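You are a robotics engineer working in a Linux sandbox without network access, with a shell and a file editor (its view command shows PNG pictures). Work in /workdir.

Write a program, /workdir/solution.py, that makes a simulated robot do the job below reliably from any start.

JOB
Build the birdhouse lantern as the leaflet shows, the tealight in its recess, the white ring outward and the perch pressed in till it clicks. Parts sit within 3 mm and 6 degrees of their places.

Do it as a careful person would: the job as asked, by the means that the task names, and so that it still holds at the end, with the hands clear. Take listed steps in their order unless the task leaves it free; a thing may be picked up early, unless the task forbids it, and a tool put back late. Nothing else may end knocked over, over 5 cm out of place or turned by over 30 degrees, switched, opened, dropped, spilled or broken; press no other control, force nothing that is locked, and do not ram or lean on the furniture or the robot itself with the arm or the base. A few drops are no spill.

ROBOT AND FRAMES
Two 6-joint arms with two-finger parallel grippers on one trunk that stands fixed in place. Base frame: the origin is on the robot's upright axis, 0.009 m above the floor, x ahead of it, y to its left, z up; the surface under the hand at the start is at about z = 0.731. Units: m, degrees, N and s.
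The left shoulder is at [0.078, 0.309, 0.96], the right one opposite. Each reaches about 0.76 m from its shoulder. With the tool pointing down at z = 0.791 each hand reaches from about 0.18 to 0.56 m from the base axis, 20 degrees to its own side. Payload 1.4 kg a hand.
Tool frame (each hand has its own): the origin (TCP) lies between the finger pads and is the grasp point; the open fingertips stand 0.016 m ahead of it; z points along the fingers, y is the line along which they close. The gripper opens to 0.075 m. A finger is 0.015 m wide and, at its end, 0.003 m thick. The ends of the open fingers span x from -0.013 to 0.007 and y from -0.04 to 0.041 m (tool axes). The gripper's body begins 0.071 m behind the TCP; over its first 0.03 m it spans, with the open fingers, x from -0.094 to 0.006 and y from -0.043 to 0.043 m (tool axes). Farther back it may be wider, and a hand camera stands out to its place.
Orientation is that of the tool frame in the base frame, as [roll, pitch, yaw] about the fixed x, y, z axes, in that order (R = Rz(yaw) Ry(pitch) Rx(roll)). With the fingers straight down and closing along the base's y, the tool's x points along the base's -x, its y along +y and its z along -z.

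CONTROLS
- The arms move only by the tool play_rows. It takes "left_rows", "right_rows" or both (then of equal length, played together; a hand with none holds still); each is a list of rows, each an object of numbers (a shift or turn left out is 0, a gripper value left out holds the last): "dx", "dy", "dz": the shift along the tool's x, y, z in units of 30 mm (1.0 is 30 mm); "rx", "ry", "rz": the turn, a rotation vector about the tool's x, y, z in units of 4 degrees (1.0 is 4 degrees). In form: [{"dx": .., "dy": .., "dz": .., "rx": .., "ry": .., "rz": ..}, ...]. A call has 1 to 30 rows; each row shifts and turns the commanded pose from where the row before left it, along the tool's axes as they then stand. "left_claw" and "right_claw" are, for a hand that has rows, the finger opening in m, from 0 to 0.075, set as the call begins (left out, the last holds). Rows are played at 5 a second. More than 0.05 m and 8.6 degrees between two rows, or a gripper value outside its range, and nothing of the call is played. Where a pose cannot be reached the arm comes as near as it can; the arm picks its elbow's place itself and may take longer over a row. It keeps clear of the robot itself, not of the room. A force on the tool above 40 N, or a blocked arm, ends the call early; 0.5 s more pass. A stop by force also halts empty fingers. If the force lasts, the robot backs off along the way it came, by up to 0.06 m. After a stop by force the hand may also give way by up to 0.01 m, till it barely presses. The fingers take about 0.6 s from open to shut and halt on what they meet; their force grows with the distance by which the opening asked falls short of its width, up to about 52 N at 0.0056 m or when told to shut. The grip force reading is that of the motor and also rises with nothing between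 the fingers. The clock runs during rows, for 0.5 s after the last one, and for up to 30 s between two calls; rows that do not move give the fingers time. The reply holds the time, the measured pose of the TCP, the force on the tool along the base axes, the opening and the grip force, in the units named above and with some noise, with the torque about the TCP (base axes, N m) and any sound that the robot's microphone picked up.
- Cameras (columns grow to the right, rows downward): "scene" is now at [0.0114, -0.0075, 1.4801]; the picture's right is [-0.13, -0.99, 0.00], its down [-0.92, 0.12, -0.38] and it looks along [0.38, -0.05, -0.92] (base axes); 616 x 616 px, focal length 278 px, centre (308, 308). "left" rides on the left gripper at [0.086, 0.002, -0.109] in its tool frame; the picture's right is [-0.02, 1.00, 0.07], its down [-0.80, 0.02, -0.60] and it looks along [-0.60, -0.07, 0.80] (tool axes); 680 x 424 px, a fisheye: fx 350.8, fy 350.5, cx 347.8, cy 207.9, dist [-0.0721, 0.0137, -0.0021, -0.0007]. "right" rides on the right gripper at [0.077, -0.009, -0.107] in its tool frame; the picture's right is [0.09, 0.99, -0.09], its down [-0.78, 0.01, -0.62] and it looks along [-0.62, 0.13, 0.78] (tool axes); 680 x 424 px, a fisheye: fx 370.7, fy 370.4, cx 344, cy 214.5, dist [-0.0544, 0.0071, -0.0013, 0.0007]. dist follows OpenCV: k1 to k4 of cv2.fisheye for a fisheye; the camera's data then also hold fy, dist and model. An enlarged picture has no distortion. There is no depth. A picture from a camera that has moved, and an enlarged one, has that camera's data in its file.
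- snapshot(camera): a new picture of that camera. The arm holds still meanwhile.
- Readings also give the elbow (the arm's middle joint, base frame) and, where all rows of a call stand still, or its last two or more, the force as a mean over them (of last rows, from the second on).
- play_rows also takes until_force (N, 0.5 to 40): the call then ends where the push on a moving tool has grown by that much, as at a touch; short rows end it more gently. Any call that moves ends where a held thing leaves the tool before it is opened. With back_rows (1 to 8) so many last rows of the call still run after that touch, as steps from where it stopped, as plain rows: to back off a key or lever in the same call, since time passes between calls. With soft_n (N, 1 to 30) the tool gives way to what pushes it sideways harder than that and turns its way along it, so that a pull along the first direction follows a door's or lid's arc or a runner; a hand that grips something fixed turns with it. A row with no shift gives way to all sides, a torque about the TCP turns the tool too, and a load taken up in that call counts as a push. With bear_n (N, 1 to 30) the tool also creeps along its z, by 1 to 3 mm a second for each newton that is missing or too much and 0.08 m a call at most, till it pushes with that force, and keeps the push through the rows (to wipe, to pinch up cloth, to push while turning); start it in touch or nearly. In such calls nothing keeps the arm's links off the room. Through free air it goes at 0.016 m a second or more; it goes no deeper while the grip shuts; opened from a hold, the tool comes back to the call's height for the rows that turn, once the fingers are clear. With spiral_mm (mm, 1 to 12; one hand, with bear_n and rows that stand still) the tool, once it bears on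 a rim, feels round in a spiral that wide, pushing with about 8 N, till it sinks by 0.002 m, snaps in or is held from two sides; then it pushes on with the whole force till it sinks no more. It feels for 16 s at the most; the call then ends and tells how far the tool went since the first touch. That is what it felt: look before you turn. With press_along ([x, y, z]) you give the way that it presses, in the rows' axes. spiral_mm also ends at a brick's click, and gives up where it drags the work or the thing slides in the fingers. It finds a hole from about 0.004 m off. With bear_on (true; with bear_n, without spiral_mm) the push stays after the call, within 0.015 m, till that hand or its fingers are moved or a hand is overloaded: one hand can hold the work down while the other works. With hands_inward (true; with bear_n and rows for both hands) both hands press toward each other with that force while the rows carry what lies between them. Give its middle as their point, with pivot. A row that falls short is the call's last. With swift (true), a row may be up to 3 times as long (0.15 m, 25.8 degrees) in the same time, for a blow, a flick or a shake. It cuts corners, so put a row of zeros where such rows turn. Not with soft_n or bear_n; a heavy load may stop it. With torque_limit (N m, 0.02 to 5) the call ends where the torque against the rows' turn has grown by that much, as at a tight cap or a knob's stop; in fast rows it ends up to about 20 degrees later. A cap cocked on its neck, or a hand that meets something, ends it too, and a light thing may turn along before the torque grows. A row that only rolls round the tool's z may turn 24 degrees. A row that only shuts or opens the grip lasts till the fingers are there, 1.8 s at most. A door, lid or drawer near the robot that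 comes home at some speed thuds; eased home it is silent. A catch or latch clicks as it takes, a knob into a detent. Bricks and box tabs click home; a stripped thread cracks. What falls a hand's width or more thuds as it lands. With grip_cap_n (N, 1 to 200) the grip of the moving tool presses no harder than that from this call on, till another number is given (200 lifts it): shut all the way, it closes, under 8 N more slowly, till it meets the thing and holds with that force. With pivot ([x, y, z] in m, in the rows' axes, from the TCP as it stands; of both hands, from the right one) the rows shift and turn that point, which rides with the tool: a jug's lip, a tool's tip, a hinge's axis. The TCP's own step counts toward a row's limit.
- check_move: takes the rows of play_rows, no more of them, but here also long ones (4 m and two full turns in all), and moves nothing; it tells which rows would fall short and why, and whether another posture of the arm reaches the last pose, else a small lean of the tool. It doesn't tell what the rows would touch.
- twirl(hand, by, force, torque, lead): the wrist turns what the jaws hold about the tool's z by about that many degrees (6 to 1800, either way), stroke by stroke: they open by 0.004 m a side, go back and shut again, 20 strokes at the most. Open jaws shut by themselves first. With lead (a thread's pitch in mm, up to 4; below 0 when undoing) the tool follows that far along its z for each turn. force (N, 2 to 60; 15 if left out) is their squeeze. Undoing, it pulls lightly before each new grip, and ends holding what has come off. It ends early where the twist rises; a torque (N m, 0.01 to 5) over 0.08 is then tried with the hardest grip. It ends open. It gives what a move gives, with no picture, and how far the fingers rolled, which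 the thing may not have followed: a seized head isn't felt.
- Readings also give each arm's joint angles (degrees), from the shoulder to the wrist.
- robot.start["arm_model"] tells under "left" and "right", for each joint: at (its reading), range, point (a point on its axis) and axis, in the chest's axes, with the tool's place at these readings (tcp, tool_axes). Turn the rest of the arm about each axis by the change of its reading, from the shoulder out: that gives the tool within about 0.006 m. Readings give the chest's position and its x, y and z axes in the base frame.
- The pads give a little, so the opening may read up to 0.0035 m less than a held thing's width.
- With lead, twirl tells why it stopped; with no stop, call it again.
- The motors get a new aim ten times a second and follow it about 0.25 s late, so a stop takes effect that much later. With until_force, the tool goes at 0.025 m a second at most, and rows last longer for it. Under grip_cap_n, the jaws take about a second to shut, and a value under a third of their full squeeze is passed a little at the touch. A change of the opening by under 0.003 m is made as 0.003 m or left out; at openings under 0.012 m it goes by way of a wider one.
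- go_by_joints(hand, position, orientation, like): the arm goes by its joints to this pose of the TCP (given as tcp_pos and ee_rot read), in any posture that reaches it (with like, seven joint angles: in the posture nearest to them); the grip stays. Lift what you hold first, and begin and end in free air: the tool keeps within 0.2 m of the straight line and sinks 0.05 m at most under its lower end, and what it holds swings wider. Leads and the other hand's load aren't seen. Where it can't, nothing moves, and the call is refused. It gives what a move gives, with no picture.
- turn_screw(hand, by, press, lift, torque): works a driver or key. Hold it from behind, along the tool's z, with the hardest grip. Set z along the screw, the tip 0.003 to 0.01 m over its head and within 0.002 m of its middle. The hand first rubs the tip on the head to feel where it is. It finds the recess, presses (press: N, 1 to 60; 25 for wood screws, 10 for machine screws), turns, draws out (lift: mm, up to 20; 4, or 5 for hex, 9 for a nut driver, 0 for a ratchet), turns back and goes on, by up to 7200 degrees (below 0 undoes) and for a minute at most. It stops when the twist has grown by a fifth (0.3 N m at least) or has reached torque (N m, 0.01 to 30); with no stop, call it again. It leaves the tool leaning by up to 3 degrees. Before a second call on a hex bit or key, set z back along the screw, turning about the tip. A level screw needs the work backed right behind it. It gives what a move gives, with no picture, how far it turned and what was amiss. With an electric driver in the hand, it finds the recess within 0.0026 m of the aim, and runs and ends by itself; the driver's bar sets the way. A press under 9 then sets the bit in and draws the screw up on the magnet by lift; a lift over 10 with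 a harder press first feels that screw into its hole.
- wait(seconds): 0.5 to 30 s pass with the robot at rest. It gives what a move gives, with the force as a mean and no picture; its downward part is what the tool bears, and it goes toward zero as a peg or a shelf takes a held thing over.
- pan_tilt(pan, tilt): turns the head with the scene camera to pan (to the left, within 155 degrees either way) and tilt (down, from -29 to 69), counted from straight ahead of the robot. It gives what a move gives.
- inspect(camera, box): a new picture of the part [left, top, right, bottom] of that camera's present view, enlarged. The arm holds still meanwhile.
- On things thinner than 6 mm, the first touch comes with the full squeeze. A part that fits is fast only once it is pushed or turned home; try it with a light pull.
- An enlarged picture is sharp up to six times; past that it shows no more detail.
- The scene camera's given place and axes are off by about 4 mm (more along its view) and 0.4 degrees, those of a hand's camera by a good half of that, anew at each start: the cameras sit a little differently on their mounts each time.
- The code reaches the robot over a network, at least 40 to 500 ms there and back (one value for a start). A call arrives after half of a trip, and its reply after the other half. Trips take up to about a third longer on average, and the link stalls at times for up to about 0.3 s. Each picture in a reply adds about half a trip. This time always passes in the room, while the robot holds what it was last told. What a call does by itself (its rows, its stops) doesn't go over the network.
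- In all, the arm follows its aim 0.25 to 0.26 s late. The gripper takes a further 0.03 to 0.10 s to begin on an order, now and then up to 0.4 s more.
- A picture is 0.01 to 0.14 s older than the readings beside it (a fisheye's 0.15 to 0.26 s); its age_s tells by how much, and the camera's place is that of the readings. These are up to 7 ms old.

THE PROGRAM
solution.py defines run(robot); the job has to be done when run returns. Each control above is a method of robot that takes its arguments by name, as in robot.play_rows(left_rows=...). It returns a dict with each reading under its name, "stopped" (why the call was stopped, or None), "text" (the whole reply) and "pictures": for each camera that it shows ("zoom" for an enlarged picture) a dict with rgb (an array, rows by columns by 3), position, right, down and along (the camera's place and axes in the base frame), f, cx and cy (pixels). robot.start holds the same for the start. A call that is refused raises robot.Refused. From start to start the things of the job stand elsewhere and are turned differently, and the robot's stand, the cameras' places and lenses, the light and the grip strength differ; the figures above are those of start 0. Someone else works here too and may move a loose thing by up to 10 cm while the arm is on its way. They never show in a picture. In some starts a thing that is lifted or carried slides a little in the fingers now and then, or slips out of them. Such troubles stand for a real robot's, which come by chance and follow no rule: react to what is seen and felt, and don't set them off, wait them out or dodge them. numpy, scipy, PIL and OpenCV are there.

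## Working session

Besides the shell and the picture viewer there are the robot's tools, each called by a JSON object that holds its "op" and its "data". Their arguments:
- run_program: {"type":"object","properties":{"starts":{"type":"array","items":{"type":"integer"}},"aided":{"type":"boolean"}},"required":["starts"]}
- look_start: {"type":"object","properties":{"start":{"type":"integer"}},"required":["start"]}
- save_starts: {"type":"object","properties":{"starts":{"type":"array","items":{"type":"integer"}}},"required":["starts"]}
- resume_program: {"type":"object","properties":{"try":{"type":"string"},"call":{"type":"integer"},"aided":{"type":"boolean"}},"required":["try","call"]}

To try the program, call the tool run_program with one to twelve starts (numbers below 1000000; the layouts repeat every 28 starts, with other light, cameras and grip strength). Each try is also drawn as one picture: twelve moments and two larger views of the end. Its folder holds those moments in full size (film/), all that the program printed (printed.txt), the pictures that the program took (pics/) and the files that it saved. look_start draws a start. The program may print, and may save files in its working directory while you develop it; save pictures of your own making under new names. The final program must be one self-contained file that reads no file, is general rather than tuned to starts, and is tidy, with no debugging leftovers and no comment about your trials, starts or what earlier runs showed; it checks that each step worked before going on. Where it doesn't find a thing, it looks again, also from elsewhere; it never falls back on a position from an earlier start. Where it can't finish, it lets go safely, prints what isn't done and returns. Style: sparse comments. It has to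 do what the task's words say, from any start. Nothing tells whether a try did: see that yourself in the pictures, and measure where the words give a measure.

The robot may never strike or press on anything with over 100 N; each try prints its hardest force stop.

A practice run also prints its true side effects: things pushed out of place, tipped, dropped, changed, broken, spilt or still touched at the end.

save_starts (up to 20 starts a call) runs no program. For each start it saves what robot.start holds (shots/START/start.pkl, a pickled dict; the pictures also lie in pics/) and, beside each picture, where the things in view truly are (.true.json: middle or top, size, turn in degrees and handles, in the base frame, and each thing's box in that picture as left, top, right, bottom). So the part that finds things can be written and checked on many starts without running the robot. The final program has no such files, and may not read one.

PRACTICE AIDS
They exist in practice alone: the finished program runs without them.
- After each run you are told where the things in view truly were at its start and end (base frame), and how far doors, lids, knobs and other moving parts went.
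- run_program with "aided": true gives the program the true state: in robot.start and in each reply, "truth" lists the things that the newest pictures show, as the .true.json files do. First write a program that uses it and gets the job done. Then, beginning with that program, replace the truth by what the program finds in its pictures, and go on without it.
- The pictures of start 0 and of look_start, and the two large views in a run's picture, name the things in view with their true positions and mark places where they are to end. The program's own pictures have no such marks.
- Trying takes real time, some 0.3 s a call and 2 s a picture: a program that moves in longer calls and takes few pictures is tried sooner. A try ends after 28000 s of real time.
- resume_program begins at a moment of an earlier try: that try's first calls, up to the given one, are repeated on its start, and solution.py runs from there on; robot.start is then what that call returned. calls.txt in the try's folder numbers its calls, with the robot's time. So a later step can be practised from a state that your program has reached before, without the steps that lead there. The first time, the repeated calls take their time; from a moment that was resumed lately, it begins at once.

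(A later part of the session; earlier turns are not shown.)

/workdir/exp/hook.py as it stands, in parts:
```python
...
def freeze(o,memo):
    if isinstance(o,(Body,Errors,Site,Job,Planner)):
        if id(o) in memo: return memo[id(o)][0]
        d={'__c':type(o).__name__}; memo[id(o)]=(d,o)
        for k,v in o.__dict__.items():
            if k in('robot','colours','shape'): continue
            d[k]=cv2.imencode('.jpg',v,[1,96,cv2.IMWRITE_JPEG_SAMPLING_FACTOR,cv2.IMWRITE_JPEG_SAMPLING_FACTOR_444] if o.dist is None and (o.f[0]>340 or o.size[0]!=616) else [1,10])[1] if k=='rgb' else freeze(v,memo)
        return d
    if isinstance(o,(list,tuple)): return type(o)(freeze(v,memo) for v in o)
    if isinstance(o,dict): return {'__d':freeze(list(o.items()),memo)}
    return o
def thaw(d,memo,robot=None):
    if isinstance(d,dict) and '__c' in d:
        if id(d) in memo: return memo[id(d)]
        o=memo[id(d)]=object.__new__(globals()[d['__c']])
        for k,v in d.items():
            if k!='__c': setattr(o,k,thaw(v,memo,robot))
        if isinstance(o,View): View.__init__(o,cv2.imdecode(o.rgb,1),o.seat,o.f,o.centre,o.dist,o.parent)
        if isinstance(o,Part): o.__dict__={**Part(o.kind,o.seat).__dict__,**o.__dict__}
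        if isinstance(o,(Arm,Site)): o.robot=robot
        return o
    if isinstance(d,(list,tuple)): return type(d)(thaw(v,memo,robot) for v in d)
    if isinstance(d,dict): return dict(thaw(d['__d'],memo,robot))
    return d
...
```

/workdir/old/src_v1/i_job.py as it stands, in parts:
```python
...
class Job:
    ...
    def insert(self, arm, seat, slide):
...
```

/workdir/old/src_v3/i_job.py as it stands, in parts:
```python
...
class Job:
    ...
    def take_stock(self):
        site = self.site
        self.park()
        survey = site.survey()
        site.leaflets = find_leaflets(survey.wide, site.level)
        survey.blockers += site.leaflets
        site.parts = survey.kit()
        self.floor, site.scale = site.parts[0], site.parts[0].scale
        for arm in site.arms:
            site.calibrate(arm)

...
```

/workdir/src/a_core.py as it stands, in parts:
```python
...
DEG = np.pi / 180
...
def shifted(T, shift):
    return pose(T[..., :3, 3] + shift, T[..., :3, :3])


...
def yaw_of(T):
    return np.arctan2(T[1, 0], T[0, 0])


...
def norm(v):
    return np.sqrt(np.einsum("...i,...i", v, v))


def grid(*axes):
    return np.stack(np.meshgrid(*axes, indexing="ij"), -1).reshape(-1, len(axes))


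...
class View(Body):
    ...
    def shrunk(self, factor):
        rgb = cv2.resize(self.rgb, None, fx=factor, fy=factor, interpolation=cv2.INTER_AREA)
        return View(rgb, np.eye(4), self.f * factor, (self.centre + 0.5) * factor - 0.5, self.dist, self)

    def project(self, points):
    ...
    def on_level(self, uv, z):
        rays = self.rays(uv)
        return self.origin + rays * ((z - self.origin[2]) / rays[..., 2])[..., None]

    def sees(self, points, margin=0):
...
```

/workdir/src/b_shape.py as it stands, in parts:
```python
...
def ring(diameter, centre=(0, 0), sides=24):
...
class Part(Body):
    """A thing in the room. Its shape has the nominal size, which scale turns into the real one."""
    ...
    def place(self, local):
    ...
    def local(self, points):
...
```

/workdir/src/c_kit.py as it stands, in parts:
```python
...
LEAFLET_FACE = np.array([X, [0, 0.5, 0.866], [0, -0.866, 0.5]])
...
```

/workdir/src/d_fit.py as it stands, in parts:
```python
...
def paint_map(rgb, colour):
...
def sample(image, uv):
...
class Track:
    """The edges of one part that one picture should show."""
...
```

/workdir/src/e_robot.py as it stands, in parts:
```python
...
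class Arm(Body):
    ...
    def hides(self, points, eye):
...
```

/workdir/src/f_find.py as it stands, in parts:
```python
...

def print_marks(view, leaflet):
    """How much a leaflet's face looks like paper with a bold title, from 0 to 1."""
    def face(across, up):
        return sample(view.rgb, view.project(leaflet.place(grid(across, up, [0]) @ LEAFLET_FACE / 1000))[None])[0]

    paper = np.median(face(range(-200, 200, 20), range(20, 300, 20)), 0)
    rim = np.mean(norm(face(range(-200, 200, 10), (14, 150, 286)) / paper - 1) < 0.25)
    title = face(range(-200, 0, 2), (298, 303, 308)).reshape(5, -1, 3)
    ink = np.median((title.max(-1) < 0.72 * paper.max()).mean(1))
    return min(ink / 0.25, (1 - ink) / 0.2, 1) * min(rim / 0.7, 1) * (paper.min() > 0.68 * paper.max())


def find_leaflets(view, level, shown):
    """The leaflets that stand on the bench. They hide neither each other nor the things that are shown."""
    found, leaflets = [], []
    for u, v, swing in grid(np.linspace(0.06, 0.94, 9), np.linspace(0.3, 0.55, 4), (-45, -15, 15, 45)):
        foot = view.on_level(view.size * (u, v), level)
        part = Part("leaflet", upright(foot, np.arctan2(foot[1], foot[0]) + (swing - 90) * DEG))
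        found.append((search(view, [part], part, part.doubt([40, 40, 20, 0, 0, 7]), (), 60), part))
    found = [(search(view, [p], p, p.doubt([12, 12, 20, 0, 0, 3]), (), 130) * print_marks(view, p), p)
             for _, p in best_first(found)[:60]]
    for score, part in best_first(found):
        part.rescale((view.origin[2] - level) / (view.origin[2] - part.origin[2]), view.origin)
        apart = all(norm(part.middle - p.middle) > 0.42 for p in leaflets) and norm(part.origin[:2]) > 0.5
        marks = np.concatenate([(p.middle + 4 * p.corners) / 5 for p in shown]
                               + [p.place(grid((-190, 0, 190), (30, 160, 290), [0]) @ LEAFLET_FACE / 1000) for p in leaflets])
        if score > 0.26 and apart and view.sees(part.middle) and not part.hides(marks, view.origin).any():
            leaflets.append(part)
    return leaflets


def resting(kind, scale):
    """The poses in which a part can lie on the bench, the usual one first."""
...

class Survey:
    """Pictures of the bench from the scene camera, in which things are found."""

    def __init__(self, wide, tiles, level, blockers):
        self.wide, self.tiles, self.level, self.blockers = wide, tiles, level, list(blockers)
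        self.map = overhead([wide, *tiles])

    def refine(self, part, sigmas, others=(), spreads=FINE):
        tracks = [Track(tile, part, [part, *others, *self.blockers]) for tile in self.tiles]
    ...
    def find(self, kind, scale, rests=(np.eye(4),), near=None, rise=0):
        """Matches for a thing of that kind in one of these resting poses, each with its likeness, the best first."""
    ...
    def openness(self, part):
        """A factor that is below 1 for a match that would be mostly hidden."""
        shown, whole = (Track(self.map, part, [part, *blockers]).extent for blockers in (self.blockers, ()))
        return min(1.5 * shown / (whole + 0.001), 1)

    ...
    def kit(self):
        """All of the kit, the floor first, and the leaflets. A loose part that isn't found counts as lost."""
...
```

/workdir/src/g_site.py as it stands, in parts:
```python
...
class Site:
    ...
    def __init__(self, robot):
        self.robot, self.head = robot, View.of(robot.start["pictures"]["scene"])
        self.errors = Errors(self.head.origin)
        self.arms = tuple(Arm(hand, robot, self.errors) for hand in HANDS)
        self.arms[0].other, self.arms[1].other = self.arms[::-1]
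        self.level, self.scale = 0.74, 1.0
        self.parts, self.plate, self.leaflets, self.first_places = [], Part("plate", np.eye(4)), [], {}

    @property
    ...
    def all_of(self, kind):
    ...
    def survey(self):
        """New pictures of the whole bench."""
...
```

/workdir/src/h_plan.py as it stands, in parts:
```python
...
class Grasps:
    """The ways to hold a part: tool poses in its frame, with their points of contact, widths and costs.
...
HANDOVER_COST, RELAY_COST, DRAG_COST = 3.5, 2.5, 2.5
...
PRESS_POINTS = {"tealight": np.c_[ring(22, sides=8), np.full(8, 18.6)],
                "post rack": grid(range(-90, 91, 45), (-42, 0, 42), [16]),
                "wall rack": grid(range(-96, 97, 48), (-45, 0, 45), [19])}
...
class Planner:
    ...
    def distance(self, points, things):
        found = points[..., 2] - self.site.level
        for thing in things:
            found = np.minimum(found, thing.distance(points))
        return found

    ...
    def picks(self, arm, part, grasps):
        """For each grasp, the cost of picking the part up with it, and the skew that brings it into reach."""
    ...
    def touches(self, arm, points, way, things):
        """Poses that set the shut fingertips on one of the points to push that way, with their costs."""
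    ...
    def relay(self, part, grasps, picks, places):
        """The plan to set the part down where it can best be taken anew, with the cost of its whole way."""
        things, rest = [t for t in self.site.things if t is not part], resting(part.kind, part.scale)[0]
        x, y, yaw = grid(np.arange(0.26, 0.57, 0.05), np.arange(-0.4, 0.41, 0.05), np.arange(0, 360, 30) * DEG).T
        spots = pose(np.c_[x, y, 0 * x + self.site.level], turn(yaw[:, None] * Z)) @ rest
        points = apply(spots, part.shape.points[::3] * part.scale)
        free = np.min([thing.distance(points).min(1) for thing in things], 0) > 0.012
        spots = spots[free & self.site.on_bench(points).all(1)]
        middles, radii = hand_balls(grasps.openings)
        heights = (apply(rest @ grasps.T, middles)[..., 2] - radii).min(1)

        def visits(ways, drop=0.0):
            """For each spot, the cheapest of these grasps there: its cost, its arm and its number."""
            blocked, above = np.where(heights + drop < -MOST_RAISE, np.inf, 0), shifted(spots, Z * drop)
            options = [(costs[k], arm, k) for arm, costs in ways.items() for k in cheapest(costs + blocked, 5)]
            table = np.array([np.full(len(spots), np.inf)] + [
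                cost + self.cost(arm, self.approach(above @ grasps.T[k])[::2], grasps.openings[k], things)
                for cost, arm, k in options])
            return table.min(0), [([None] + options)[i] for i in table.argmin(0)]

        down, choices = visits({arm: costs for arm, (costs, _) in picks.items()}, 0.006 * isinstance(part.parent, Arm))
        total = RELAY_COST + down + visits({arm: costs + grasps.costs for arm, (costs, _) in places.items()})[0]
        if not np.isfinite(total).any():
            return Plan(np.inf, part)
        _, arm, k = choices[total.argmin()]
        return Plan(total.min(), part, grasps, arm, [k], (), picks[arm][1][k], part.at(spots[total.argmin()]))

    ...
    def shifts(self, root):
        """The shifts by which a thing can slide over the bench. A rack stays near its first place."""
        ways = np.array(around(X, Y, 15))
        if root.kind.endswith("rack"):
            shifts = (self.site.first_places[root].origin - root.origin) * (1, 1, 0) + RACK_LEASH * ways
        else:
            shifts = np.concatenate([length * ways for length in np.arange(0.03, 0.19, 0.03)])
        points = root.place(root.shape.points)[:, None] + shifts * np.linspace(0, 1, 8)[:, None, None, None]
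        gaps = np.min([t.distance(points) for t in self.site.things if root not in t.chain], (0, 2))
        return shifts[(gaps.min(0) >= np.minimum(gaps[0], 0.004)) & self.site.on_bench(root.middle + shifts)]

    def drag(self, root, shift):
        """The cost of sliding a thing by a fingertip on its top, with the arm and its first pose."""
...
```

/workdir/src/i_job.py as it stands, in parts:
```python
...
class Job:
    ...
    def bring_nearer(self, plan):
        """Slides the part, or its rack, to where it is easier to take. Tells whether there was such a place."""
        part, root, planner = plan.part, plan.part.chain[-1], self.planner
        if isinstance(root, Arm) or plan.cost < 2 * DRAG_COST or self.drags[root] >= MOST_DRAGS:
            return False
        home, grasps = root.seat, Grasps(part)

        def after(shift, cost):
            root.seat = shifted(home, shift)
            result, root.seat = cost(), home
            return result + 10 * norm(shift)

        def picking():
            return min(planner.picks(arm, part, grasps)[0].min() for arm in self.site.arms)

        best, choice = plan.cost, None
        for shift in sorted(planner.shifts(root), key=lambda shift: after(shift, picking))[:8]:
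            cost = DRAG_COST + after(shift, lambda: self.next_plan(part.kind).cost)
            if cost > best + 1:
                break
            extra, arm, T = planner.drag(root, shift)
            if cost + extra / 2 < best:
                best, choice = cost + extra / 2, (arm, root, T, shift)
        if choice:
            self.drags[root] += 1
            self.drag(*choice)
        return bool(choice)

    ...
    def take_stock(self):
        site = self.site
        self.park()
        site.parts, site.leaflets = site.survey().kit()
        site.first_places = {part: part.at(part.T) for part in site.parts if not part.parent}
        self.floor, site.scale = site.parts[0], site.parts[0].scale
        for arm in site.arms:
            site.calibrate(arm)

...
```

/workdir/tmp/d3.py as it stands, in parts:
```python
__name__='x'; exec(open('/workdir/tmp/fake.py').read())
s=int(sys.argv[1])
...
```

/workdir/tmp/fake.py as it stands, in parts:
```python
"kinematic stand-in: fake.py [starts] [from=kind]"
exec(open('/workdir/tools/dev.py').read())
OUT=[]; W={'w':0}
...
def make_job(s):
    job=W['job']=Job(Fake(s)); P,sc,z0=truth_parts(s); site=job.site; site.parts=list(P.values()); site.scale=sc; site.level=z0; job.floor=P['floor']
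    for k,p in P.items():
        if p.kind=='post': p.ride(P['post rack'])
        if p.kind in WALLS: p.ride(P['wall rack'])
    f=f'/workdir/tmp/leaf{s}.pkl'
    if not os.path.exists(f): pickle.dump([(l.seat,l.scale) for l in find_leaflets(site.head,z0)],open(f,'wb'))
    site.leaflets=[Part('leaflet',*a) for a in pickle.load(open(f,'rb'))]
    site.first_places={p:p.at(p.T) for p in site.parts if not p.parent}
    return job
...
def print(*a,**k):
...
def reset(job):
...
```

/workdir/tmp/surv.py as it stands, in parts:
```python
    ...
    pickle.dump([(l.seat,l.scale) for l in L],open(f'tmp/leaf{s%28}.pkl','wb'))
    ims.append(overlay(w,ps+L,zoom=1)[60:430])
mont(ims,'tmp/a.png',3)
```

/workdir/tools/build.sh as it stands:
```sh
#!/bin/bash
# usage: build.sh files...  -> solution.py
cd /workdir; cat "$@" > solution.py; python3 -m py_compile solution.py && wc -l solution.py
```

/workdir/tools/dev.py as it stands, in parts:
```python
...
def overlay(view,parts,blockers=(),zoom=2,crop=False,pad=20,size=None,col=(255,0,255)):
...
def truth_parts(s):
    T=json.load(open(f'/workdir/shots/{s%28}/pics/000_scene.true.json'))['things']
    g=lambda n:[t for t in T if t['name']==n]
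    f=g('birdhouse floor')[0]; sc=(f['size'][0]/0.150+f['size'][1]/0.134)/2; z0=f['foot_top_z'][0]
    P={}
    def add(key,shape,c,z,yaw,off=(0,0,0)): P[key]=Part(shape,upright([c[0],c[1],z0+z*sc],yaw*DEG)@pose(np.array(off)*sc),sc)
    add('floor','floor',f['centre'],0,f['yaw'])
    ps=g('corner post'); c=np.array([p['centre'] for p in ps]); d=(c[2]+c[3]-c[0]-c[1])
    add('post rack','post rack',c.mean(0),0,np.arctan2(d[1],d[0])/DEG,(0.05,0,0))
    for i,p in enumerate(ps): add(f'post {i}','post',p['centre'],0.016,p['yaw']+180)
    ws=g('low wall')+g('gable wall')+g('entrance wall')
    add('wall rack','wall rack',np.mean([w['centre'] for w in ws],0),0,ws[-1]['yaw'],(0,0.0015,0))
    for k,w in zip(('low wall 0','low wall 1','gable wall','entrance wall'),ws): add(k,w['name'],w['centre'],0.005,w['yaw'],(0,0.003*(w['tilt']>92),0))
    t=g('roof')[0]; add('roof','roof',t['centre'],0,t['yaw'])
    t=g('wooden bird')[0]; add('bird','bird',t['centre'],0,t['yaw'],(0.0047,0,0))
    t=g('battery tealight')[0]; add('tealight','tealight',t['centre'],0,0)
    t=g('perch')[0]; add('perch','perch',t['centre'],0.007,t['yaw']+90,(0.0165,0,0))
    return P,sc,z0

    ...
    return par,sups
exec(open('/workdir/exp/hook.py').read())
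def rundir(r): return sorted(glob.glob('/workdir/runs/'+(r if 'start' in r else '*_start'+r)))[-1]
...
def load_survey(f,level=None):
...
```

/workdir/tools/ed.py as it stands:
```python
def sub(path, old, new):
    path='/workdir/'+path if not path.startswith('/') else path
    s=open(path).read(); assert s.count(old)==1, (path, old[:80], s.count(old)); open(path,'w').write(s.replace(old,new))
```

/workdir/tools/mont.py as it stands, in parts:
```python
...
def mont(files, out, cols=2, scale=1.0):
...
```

```bash
cd /workdir && cat > tmp/d1.py <<'EOF'
__name__='x'; exec(open('/workdir/tmp/fake.py').read())
for s in (26,):
    job=make_job(s); reset(job); pl=job.planner
    (t,)=job.site.all_of('tealight')
    print([l.distance(t.place(t.shape.points)).min() for l in job.site.leaflets])
    sh=pl.shifts(t); g=Grasps(t); home=t.seat
    c,T=pl.touches(job.site.arms[0],t.place(PRESS_POINTS['tealight']/1000),-Z,job.site.things); print(len(c),np.isfinite(c).sum(),np.sort(c)[:5])
    for x in sh:
        t.seat=shifted(home,x); c=min([pl.picks(a,t,g)[0].min() for a in job.site.arms]); t.seat=home
        if np.isfinite(c): print((x*1000).round(),c,pl.drag(t,x)[0])
    print((sh[:,:2]*1000).round().tolist())
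S,L,P,sc,s=load_survey('017_start18'); ps,L=S.kit(); S.blockers.remove(ps[-1]); m=S.find('tealight',sc,resting('tealight',sc))
ims=[]
for q,p in m[:3]:
    v=[t for t in S.tiles if t.sees(p.middle,10)][0]; ims+=[overlay(v,[],crop=[p],pad=50,size=300),overlay(v,[p],crop=[p],pad=50,size=300)]; print(q,p.origin)
mont(ims,'tmp/a.png',6)
EOF
python3 tmp/d1.py
```

```text
[np.float64(0.09), np.float64(0.09), np.float64(0.06734030976246919)]
1046 83 [0.8806 0.9812 1.1612 1.1842 1.1915]
[-78.  45.   0.] 5.554318672273002 inf
[-87.  23.   0.] 3.793011619282156 inf
[-90.   0.   0.] 2.383499884283032 inf
[-85.  85.   0.] 3.406885936414507 inf
[-104.   60.    0.] 3.458810795706342 inf
[-116.   31.    0.] 1.5836766000801479 inf
[-120.    0.    0.] 0.9199720018254813 inf
[-106.  106.    0.] 0.40809653784757227 inf
[[30.0, 0.0], [29.0, 8.0], [26.0, 15.0], [21.0, 21.0], [15.0, 26.0], [8.0, 29.0], [0.0, 30.0], [-8.0, 29.0], [-15.0, 26.0], [-21.0, 21.0], [-26.0, 15.0], [-29.0, 8.0], [-30.0, 0.0], [-29.0, -8.0], [-26.0, -15.0], [-21.0, -21.0], [-15.0, -26.0], [-8.0, -29.0], [-0.0, -30.0], [8.0, -29.0], [15.0, -26.0], [21.0, -21.0], [26.0, -15.0], [29.0, -8.0], [-30.0, 52.0], [-42.0, 42.0], [-52.0, 30.0], [-58.0, 16.0], [-60.0, 0.0], [-58.0, -16.0], [-52.0, -30.0], [-42.0, -42.0], [-30.0, -52.0], [-16.0, -58.0], [-0.0, -60.0], [16.0, -58.0], [-64.0, 64.0], [-78.0, 45.0], [-87.0, 23.0], [-90.0, 0.0], [-64.0, -64.0], [-45.0, -78.0], [-23.0, -87.0], [-0.0, -90.0], [-85.0, 85.0], [-104.0, 60.0], [-116.0, 31.0], [-120.0, 0.0], [-60.0, -104.0], [-31.0, -116.0], [-106.0, 106.0], [-130.0, 75.0], [-145.0, 39.0], [-75.0, -130.0], [-39.0, -145.0], [-156.0, 90.0], [-47.0, -174.0]]
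0.7387107222449827 [ 0.309  -0.1707  0.733 ]Traceback (most recent call last):
  File "/workdir/tmp/d1.py", line 15, in <module>
    v=[t for t in S.tiles if t.sees(p.middle,10)][0]; ims+=[overlay(v,[],crop=[p],pad=50,size=300),overlay(v,[p],crop=[p],pad=50,size=300)]; print(q,p.origin)
      ~~~~~~~~~~~~~~~~~~~~~~~~~~~~~~~~~~~~~~~~~~~^^^
IndexError: list index out of range
```

View /workdir/tmp/a.png

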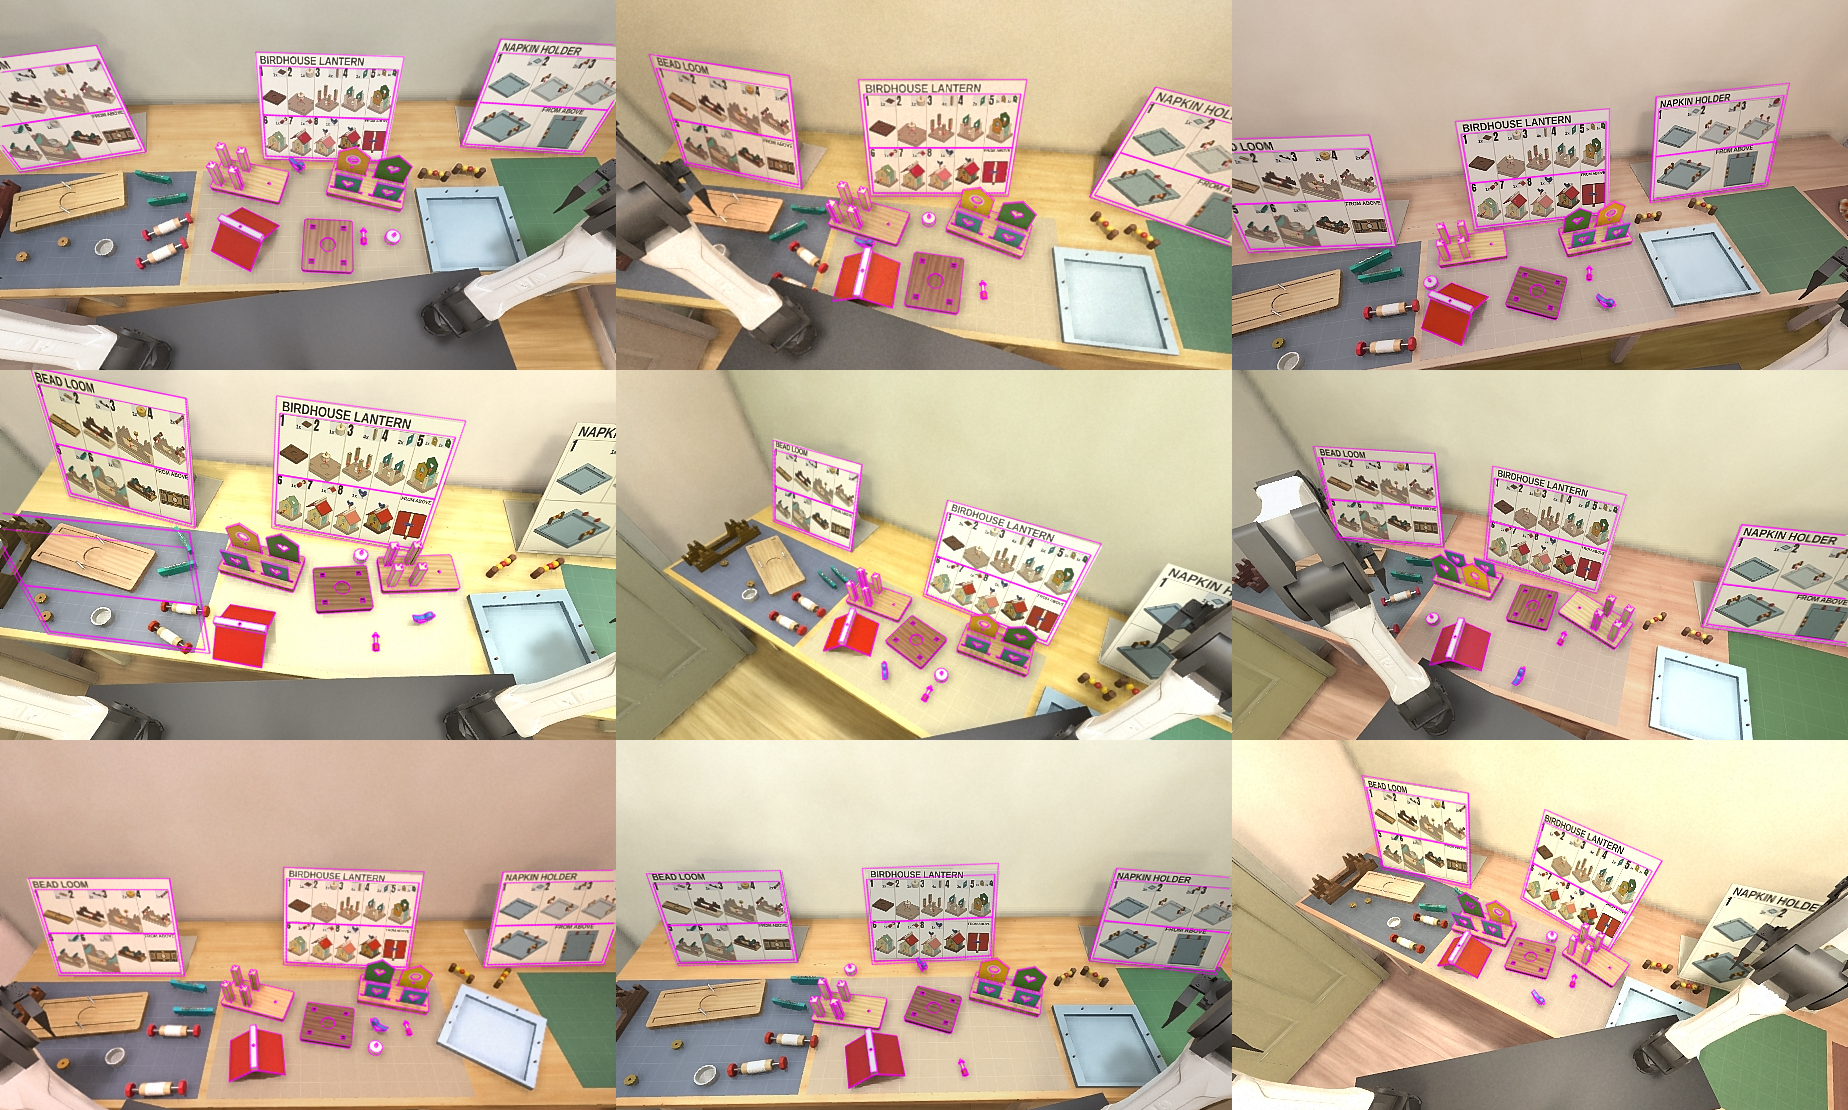

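```bash
cd /workdir && python3 - <<'EOF'
import sys; sys.path.insert(0,'tools')
from ed import sub
sub('src/f_find.py','''    return min(ink / 0.25, (1 - ink) / 0.2, 1) * min(rim / 0.7, 1) * (paper.min() > 0.68 * paper.max())
''','''    white = paper.min() > 0.68 * paper.max() and paper.mean() > 0.85 * np.median(view.rgb[::8, ::8])
    return min(ink / 0.25, (1 - ink) / 0.2, 1) * min(rim / 0.7, 1) * white
''')
sub('src/i_job.py','''            extra, arm, T = planner.drag(root, shift)
            if cost + extra / 2 < best:
                best, choice = cost + extra / 2, (arm, root, T, shift)
''','''            for share, more in ((1, 0), (0.5, DRAG_COST)):
                if cost + more < best:
                    extra, arm, T = planner.drag(root, share * shift)
                    if cost + more + extra / 2 < best:
                        best, choice = cost + more + extra / 2, (arm, root, T, share * shift)
''')
sub('src/f_find.py','''class Survey:''','''class Clutter:
    """Whatever else stands out from the bench in a survey, taken as low lumps."""

    def __init__(self, survey):
        view, self.top = survey.map.shrunk(0.25), survey.level + 0.034
        odd = norm(view.rgb - cv2.medianBlur(view.rgb, 35).astype(float)) > 0.3 * np.median(view.rgb)
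        points = view.on_level(np.argwhere(cv2.erode(np.uint8(odd), np.ones((2, 2))))[:, ::-1], survey.level + 0.012)
        for blocker, offset in itertools.product(survey.blockers, np.c_[ring(0.02, sides=5), np.full(5, -0.011)]):
            points = points[~blocker.hides(points + offset, view.origin) & (blocker.distance(points) > 0.015)]
        self.tree = KDTree(points[:, :2])

    def distance(self, points):
        found = points[..., 2] - self.top
        low = found < 0.03
        found[low] = np.maximum(found[low], self.tree.query(points[low, :2], distance_upper_bound=0.07)[0] - 0.004)
        return found


class Survey:''')
EOF
cat > tmp/c1.py <<'EOF'
exec(open('/workdir/tools/dev.py').read())
ims=[]
for f in sys.argv[1:]:
    S,L,P,sc,s=load_survey(f); ps,L=S.kit(); t=time.time(); c=Clutter(S); print(len(L),len(c.tree.data),time.time()-t)
    v=S.map.shrunk(.5); im=overlay(v,L,zoom=1)
    for u in v.project(np.c_[c.tree.data,np.full(len(c.tree.data),S.level+.012)]).round().astype(int): cv2.circle(im,tuple(map(int,u)),0,(0,255,0),-1)
    if s==18:
        S.blockers.remove(ps[-1])
        for q,p in S.find('tealight',sc,resting('tealight',sc))[:2]: cv2.circle(im,tuple(map(int,v.project(p.middle))),12,(255,0,0),1); print(q,p.origin,[Track(t,p,[p,*S.blockers]).extent for t in S.tiles])
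    ims.append(im[60:])
mont(ims,'tmp/a.png',2)
EOF
(python3 tmp/fake.py 26 tea & python3 tmp/c1.py 017_start3 017_start18 038_start26 017_start2; wait)
```

```text
26 DRAG(tea -45 0) DRAG(tea -60 0) te:l2.1(40,40) 84s
3 2620 0.19659066200256348
2 5242 0.2490825653076172
0.7387107222449827 [ 0.309  -0.1707  0.733 ] [np.float64(0.23749856346067016), np.float64(0.23749856346067016), np.float64(0.0), np.float64(0.0), np.float64(0.0), np.float64(0.0)]
0.6437913281229238 [ 0.069  -0.5535  0.733 ] [np.float64(0.004642301897251846), np.float64(0.0), np.float64(0.0), np.float64(0.0), np.float64(0.0), np.float64(0.0)]
3 7161 0.3181040287017822
3 5105 0.32369089126586914
```

View /workdir/tmp/a.png

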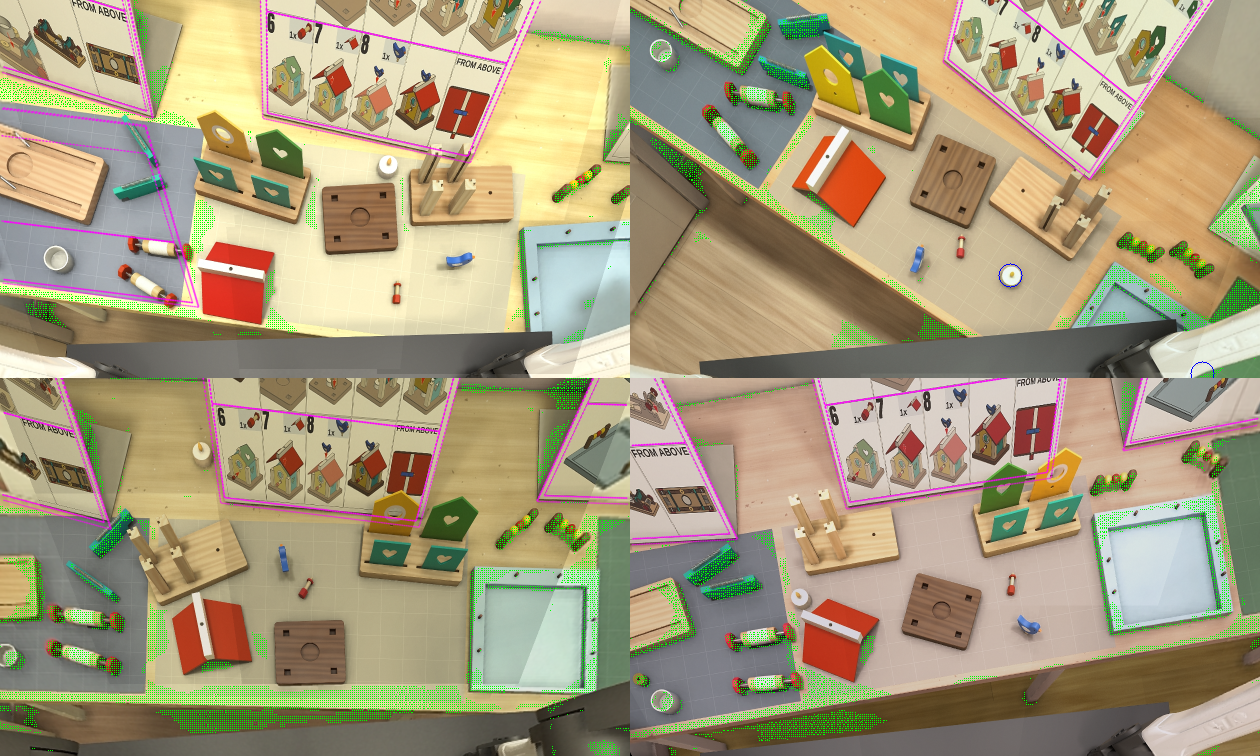

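```bash
cd /workdir && python3 - <<'EOF'
import sys; sys.path.insert(0,'tools')
from ed import sub
sub('src/f_find.py','''    white = paper.min() > 0.68 * paper.max() and paper.mean() > 0.85 * np.median(view.rgb[::8, ::8])
    return min(ink / 0.25, (1 - ink) / 0.2, 1) * min(rim / 0.7, 1) * white
''','''    return min(ink / 0.25, (1 - ink) / 0.2, 1) * min(rim / 0.7, 1) * (paper.min() > 0.68 * paper.max())
''')
sub('src/f_find.py','''def print_marks(view, leaflet):
    """How much a leaflet's face looks like paper with a bold title, from 0 to 1."""
    def face(across, up):
        return sample(view.rgb, view.project(leaflet.place(grid(across, up, [0]) @ LEAFLET_FACE / 1000))[None])[0]

    paper = np.median(face(range(-200, 200, 20), range(20, 300, 20)), 0)
    rim = np.mean(norm(face(range(-200, 200, 10), (14, 150, 286)) / paper - 1) < 0.25)
    title = face(range(-200, 0, 2), (298, 303, 308)).reshape(5, -1, 3)
''','''def on_face(leaflet, across=range(-200, 201, 20), up=range(20, 301, 20)):
    return leaflet.place(grid(across, up, [0]) @ LEAFLET_FACE / 1000)


def colours_at(view, points):
    return sample(view.rgb, view.project(points)[None])[0]


def print_marks(view, leaflet):
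    """How much a leaflet's face looks like paper with a bold title, from 0 to 1."""
    paper = np.median(colours_at(view, on_face(leaflet)), 0) + 1
    rim = np.mean(norm(colours_at(view, on_face(leaflet, up=(14, 150, 286))) / paper - 1) < 0.25)
    title = colours_at(view, on_face(leaflet, range(-200, 0, 2), (298, 303, 308))).reshape(5, -1, 3)
''')
s=open('src/f_find.py').read()
a=s.index('        marks = np.concatenate([(p.middle'); b=s.index('            leaflets.append(part)')
s=s[:a]+'''        marks = np.concatenate([(p.middle + 4 * p.corners) / 5 for p in shown] + [on_face(p) for p in leaflets])
        shades = [np.median(colours_at(view, on_face(p))) for p in (*leaflets, part)]
        plain = view.sees(part.middle) and not part.hides(marks, view.origin).any()
        if score > 0.26 and apart and plain and shades[-1] > 0.78 * shades[0]:
'''+s[b:]
a=s.index('    """Whatever else stands out'); b=s.index('        for blocker, offset in itertools.product(survey.blockers')
s=s[:a]+'''    """The brightly painted pieces of other kits that a survey shows, taken as low lumps."""

    def __init__(self, survey):
        view, self.top = survey.map.shrunk(0.25), survey.level + 0.034
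        painted = paint_map(view.rgb, "red") + paint_map(view.rgb, "teal") > 0.9
        points = view.on_level(np.argwhere(painted)[:, ::-1], survey.level + 0.015)
'''+s[b:]
s=s.replace("np.full(5, -0.011)","np.full(5, -0.014)")
open('src/f_find.py','w').write(s)
sub('src/f_find.py','''        shown, whole = (Track(self.map, part, [part, *blockers]).extent for blockers in (self.blockers, ()))
        return min(1.5 * shown / (whole + 0.001), 1)''','''        shown = sum(Track(tile, part, [part, *self.blockers]).extent for tile in self.tiles)
        return min(1.5 * shown / max(Track(self.map, part, [part]).extent, 0.08), 1)''')
sub('src/g_site.py','''        self.parts, self.plate, self.leaflets, self.first_places = [], Part("plate", np.eye(4)), [], {}
''','''        self.parts, self.plate, self.leaflets, self.clutter = [], Part("plate", np.eye(4)), [], []
        self.first_places = {}
''')
sub('src/h_plan.py','''        for thing in things:
            found = np.minimum(found, thing.distance(points))''','''        for thing in (*things, *self.site.clutter):
            found = np.minimum(found, thing.distance(points))''')
sub('src/h_plan.py','for thing in things], 0) > 0.012','for thing in things + self.site.clutter], 0) > 0.012')
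sub('src/h_plan.py','''        gaps = np.min([t.distance(points) for t in self.site.things if root not in t.chain], (0, 2))
''','''        others = [thing for thing in self.site.things if root not in thing.chain] + self.site.clutter
        gaps = np.min([thing.distance(points) for thing in others], (0, 2))
''')
sub('src/i_job.py','''        site.parts, site.leaflets = site.survey().kit()
''','''        survey = site.survey()
        site.parts, site.leaflets = survey.kit()
        site.clutter = [Clutter(survey)]
''')
sub('tmp/surv.py',"    ims.append(","    c=Clutter(S); pickle.dump(c.__dict__,open(f'tmp/clut{s%28}.pkl','wb')); cp=np.c_[c.tree.data,np.full(len(c.tree.data),S.level+.015)]; [cv2.circle(w.rgb,tuple(map(int,u)),0,(0,255,0),-1) for u in w.project(cp).round()]\n    ims.append(")
sub('tmp/surv.py','overlay(w,ps+L,zoom=1)[60:430]','overlay(w,L,zoom=1)[150:400,60:560]')
sub('tmp/fake.py','''    site.first_places=''','''    if os.path.exists(f:=f'/workdir/tmp/clut{s}.pkl'): site.clutter=[object.__new__(Clutter)]; site.clutter[0].__dict__=pickle.load(open(f,'rb'))
    site.first_places=''')
sub('exp/hook.py','(Body,Errors,Site,Job,Planner)','(Body,Errors,Site,Job,Planner,Clutter)')
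sub('exp/hook.py','''        if isinstance(o,(Arm,Site)): o.robot=robot''','''        if isinstance(o,(Arm,Site)): o.robot=robot
        if isinstance(o,Site): o.__dict__.setdefault('clutter',[])''')
EOF
(python3 tmp/surv.py runs/017_start{0,1,2,3,6,9,10,11,15} > tmp/o1 2>&1 & python3 tmp/surv.py runs/017_start{18,20} runs/035_start{4,14,27} runs/038_start{22,26,8} > tmp/o2 2>&1; wait; cat tmp/o1 tmp/o2 | awk '{printf "%s %s %s| ",$1,$10,$11}')
```

```text
0 te71/31 3| 1 te70/32 3| 2 te70/38 3| 3 te74/27 3| 6 te73/35 2| 9 te67/32 3| 10 te63/42 3| 11 te74/42 3| 15 te73/40 2| 18 te74/25 2| 20 te73/39 3| 4 te70/30 3| 14 te68/28 3| 27 te64/29 3| 22 te68/29 2| 26 te66/16 3| 8 te65/29 3| 
```

View /workdir/tmp/a.png

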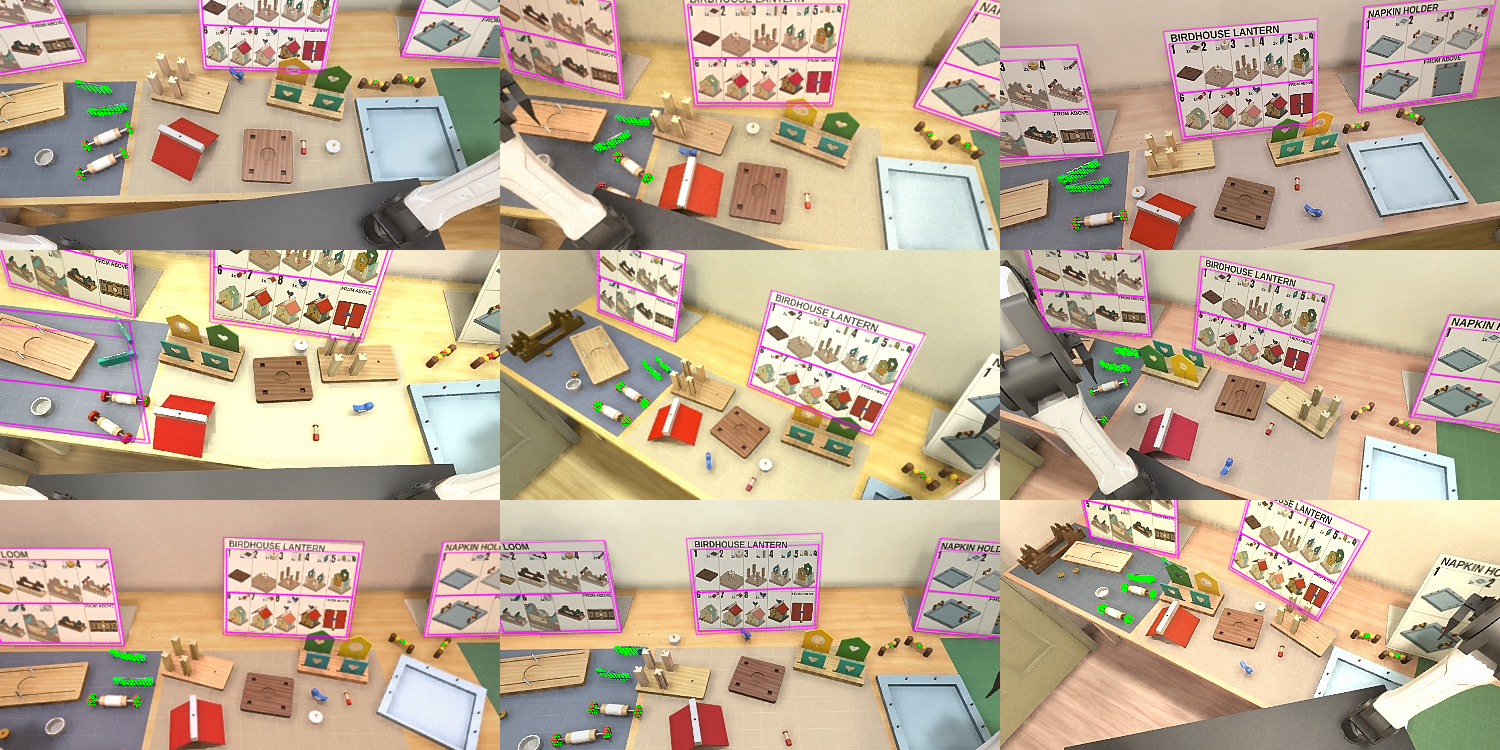

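```bash
cd /workdir && python3 - <<'EOF'
import sys; sys.path.insert(0,'tools')
from ed import sub
sub('src/f_find.py','''        shades = [np.median(colours_at(view, on_face(p))) for p in (*leaflets, part)]
''','''        in_row = all(abs(p.local(part.origin)[1]) < 0.24 for p in leaflets[:1])
''')
sub('src/f_find.py',' and shades[-1] > 0.78 * shades[0]:',' and in_row:')
EOF
python3 - <<'EOF'
exec(open('/workdir/tools/dev.py').read())
for s in (0,1,2,3,6,9,10,11,15,18,20,4,14,27,22,26,8):
    L=[Part('leaflet',*a) for a in pickle.load(open(f'tmp/leaf{s}.pkl','rb'))]
    print(s,[(round(L[0].local(l.origin)[1],2),round((yaw_of(l.T)-yaw_of(L[0].T))/DEG)) for l in L[1:]].__repr__().replace('np.float64',''),end='; ')
EOF
tools/build.sh src/*.py exp/hook.py
```

```text
0 [((-0.29), -17), ((-0.18), -15)]; 1 [((-0.22), 27), ((-0.44), 11)]; 2 [((0.18), 8), ((0.07), 6)]; 3 [((0.08), 8), ((-0.39), 10)]; 6 [((-0.07), 1)]; 9 [((0.2), 3), ((0.13), -12)]; 10 [((0.0), -2), ((0.02), -5)]; 11 [((-0.08), -11), ((-0.02), 2)]; 15 [((-0.08), -22)]; 18 [((-0.07), 7)]; 20 [((-0.13), -24), ((-0.05), -3)]; 4 [((0.15), 4), ((0.07), -4)]; 14 [((0.05), 10), ((0.06), -6)]; 27 [((-0.35), -9), ((-0.18), 16)]; 22 [((-0.04), -3)]; 26 [((-0.04), -14), ((-0.05), -5)]; 8 [((-0.3), 13), ((-0.21), 9)]; 2288 solution.py
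```

```bash
cd /workdir && python3 - <<'EOF'
import sys; sys.path.insert(0,'tools')
from ed import sub
sub('src/f_find.py','''        in_row = all(abs(p.local(part.origin)[1]) < 0.24 for p in leaflets[:1])
''','')
sub('src/f_find.py',' and in_row:',':')
sub('src/f_find.py','all(norm(part.middle - p.middle) > 0.42 for p in leaflets)','all(abs(p.local(part.origin)[0]) > 0.44 for p in leaflets)')
sub('src/f_find.py','The leaflets that stand on the bench. They hide','The leaflets, which stand side by side. They hide')
EOF
(python3 tmp/surv.py runs/017_start{3,1} & python3 tmp/surv.py runs/035_start27 runs/038_start8; wait); tools/build.sh src/*.py exp/hook.py
```

```text
27 0.999 fl97 ga49/20 wa76 po82 ro92/20 bi88 pe90/44 te64/29 3 24s
3 0.998 fl95 ga40/22 wa74 po95 ro92/24 bi73 pe89/43 te74/42 2 26s post 4/90
8 0.999 fl83 ga56/28 wa83 po80 ro89/20 bi81 pe91/39 te65/29 3 24s
1 1.003 fl98 ga47/27 wa88 po75 ro93/29 bi71 pe85/43 te70/32 3 23s
2287 solution.py
```

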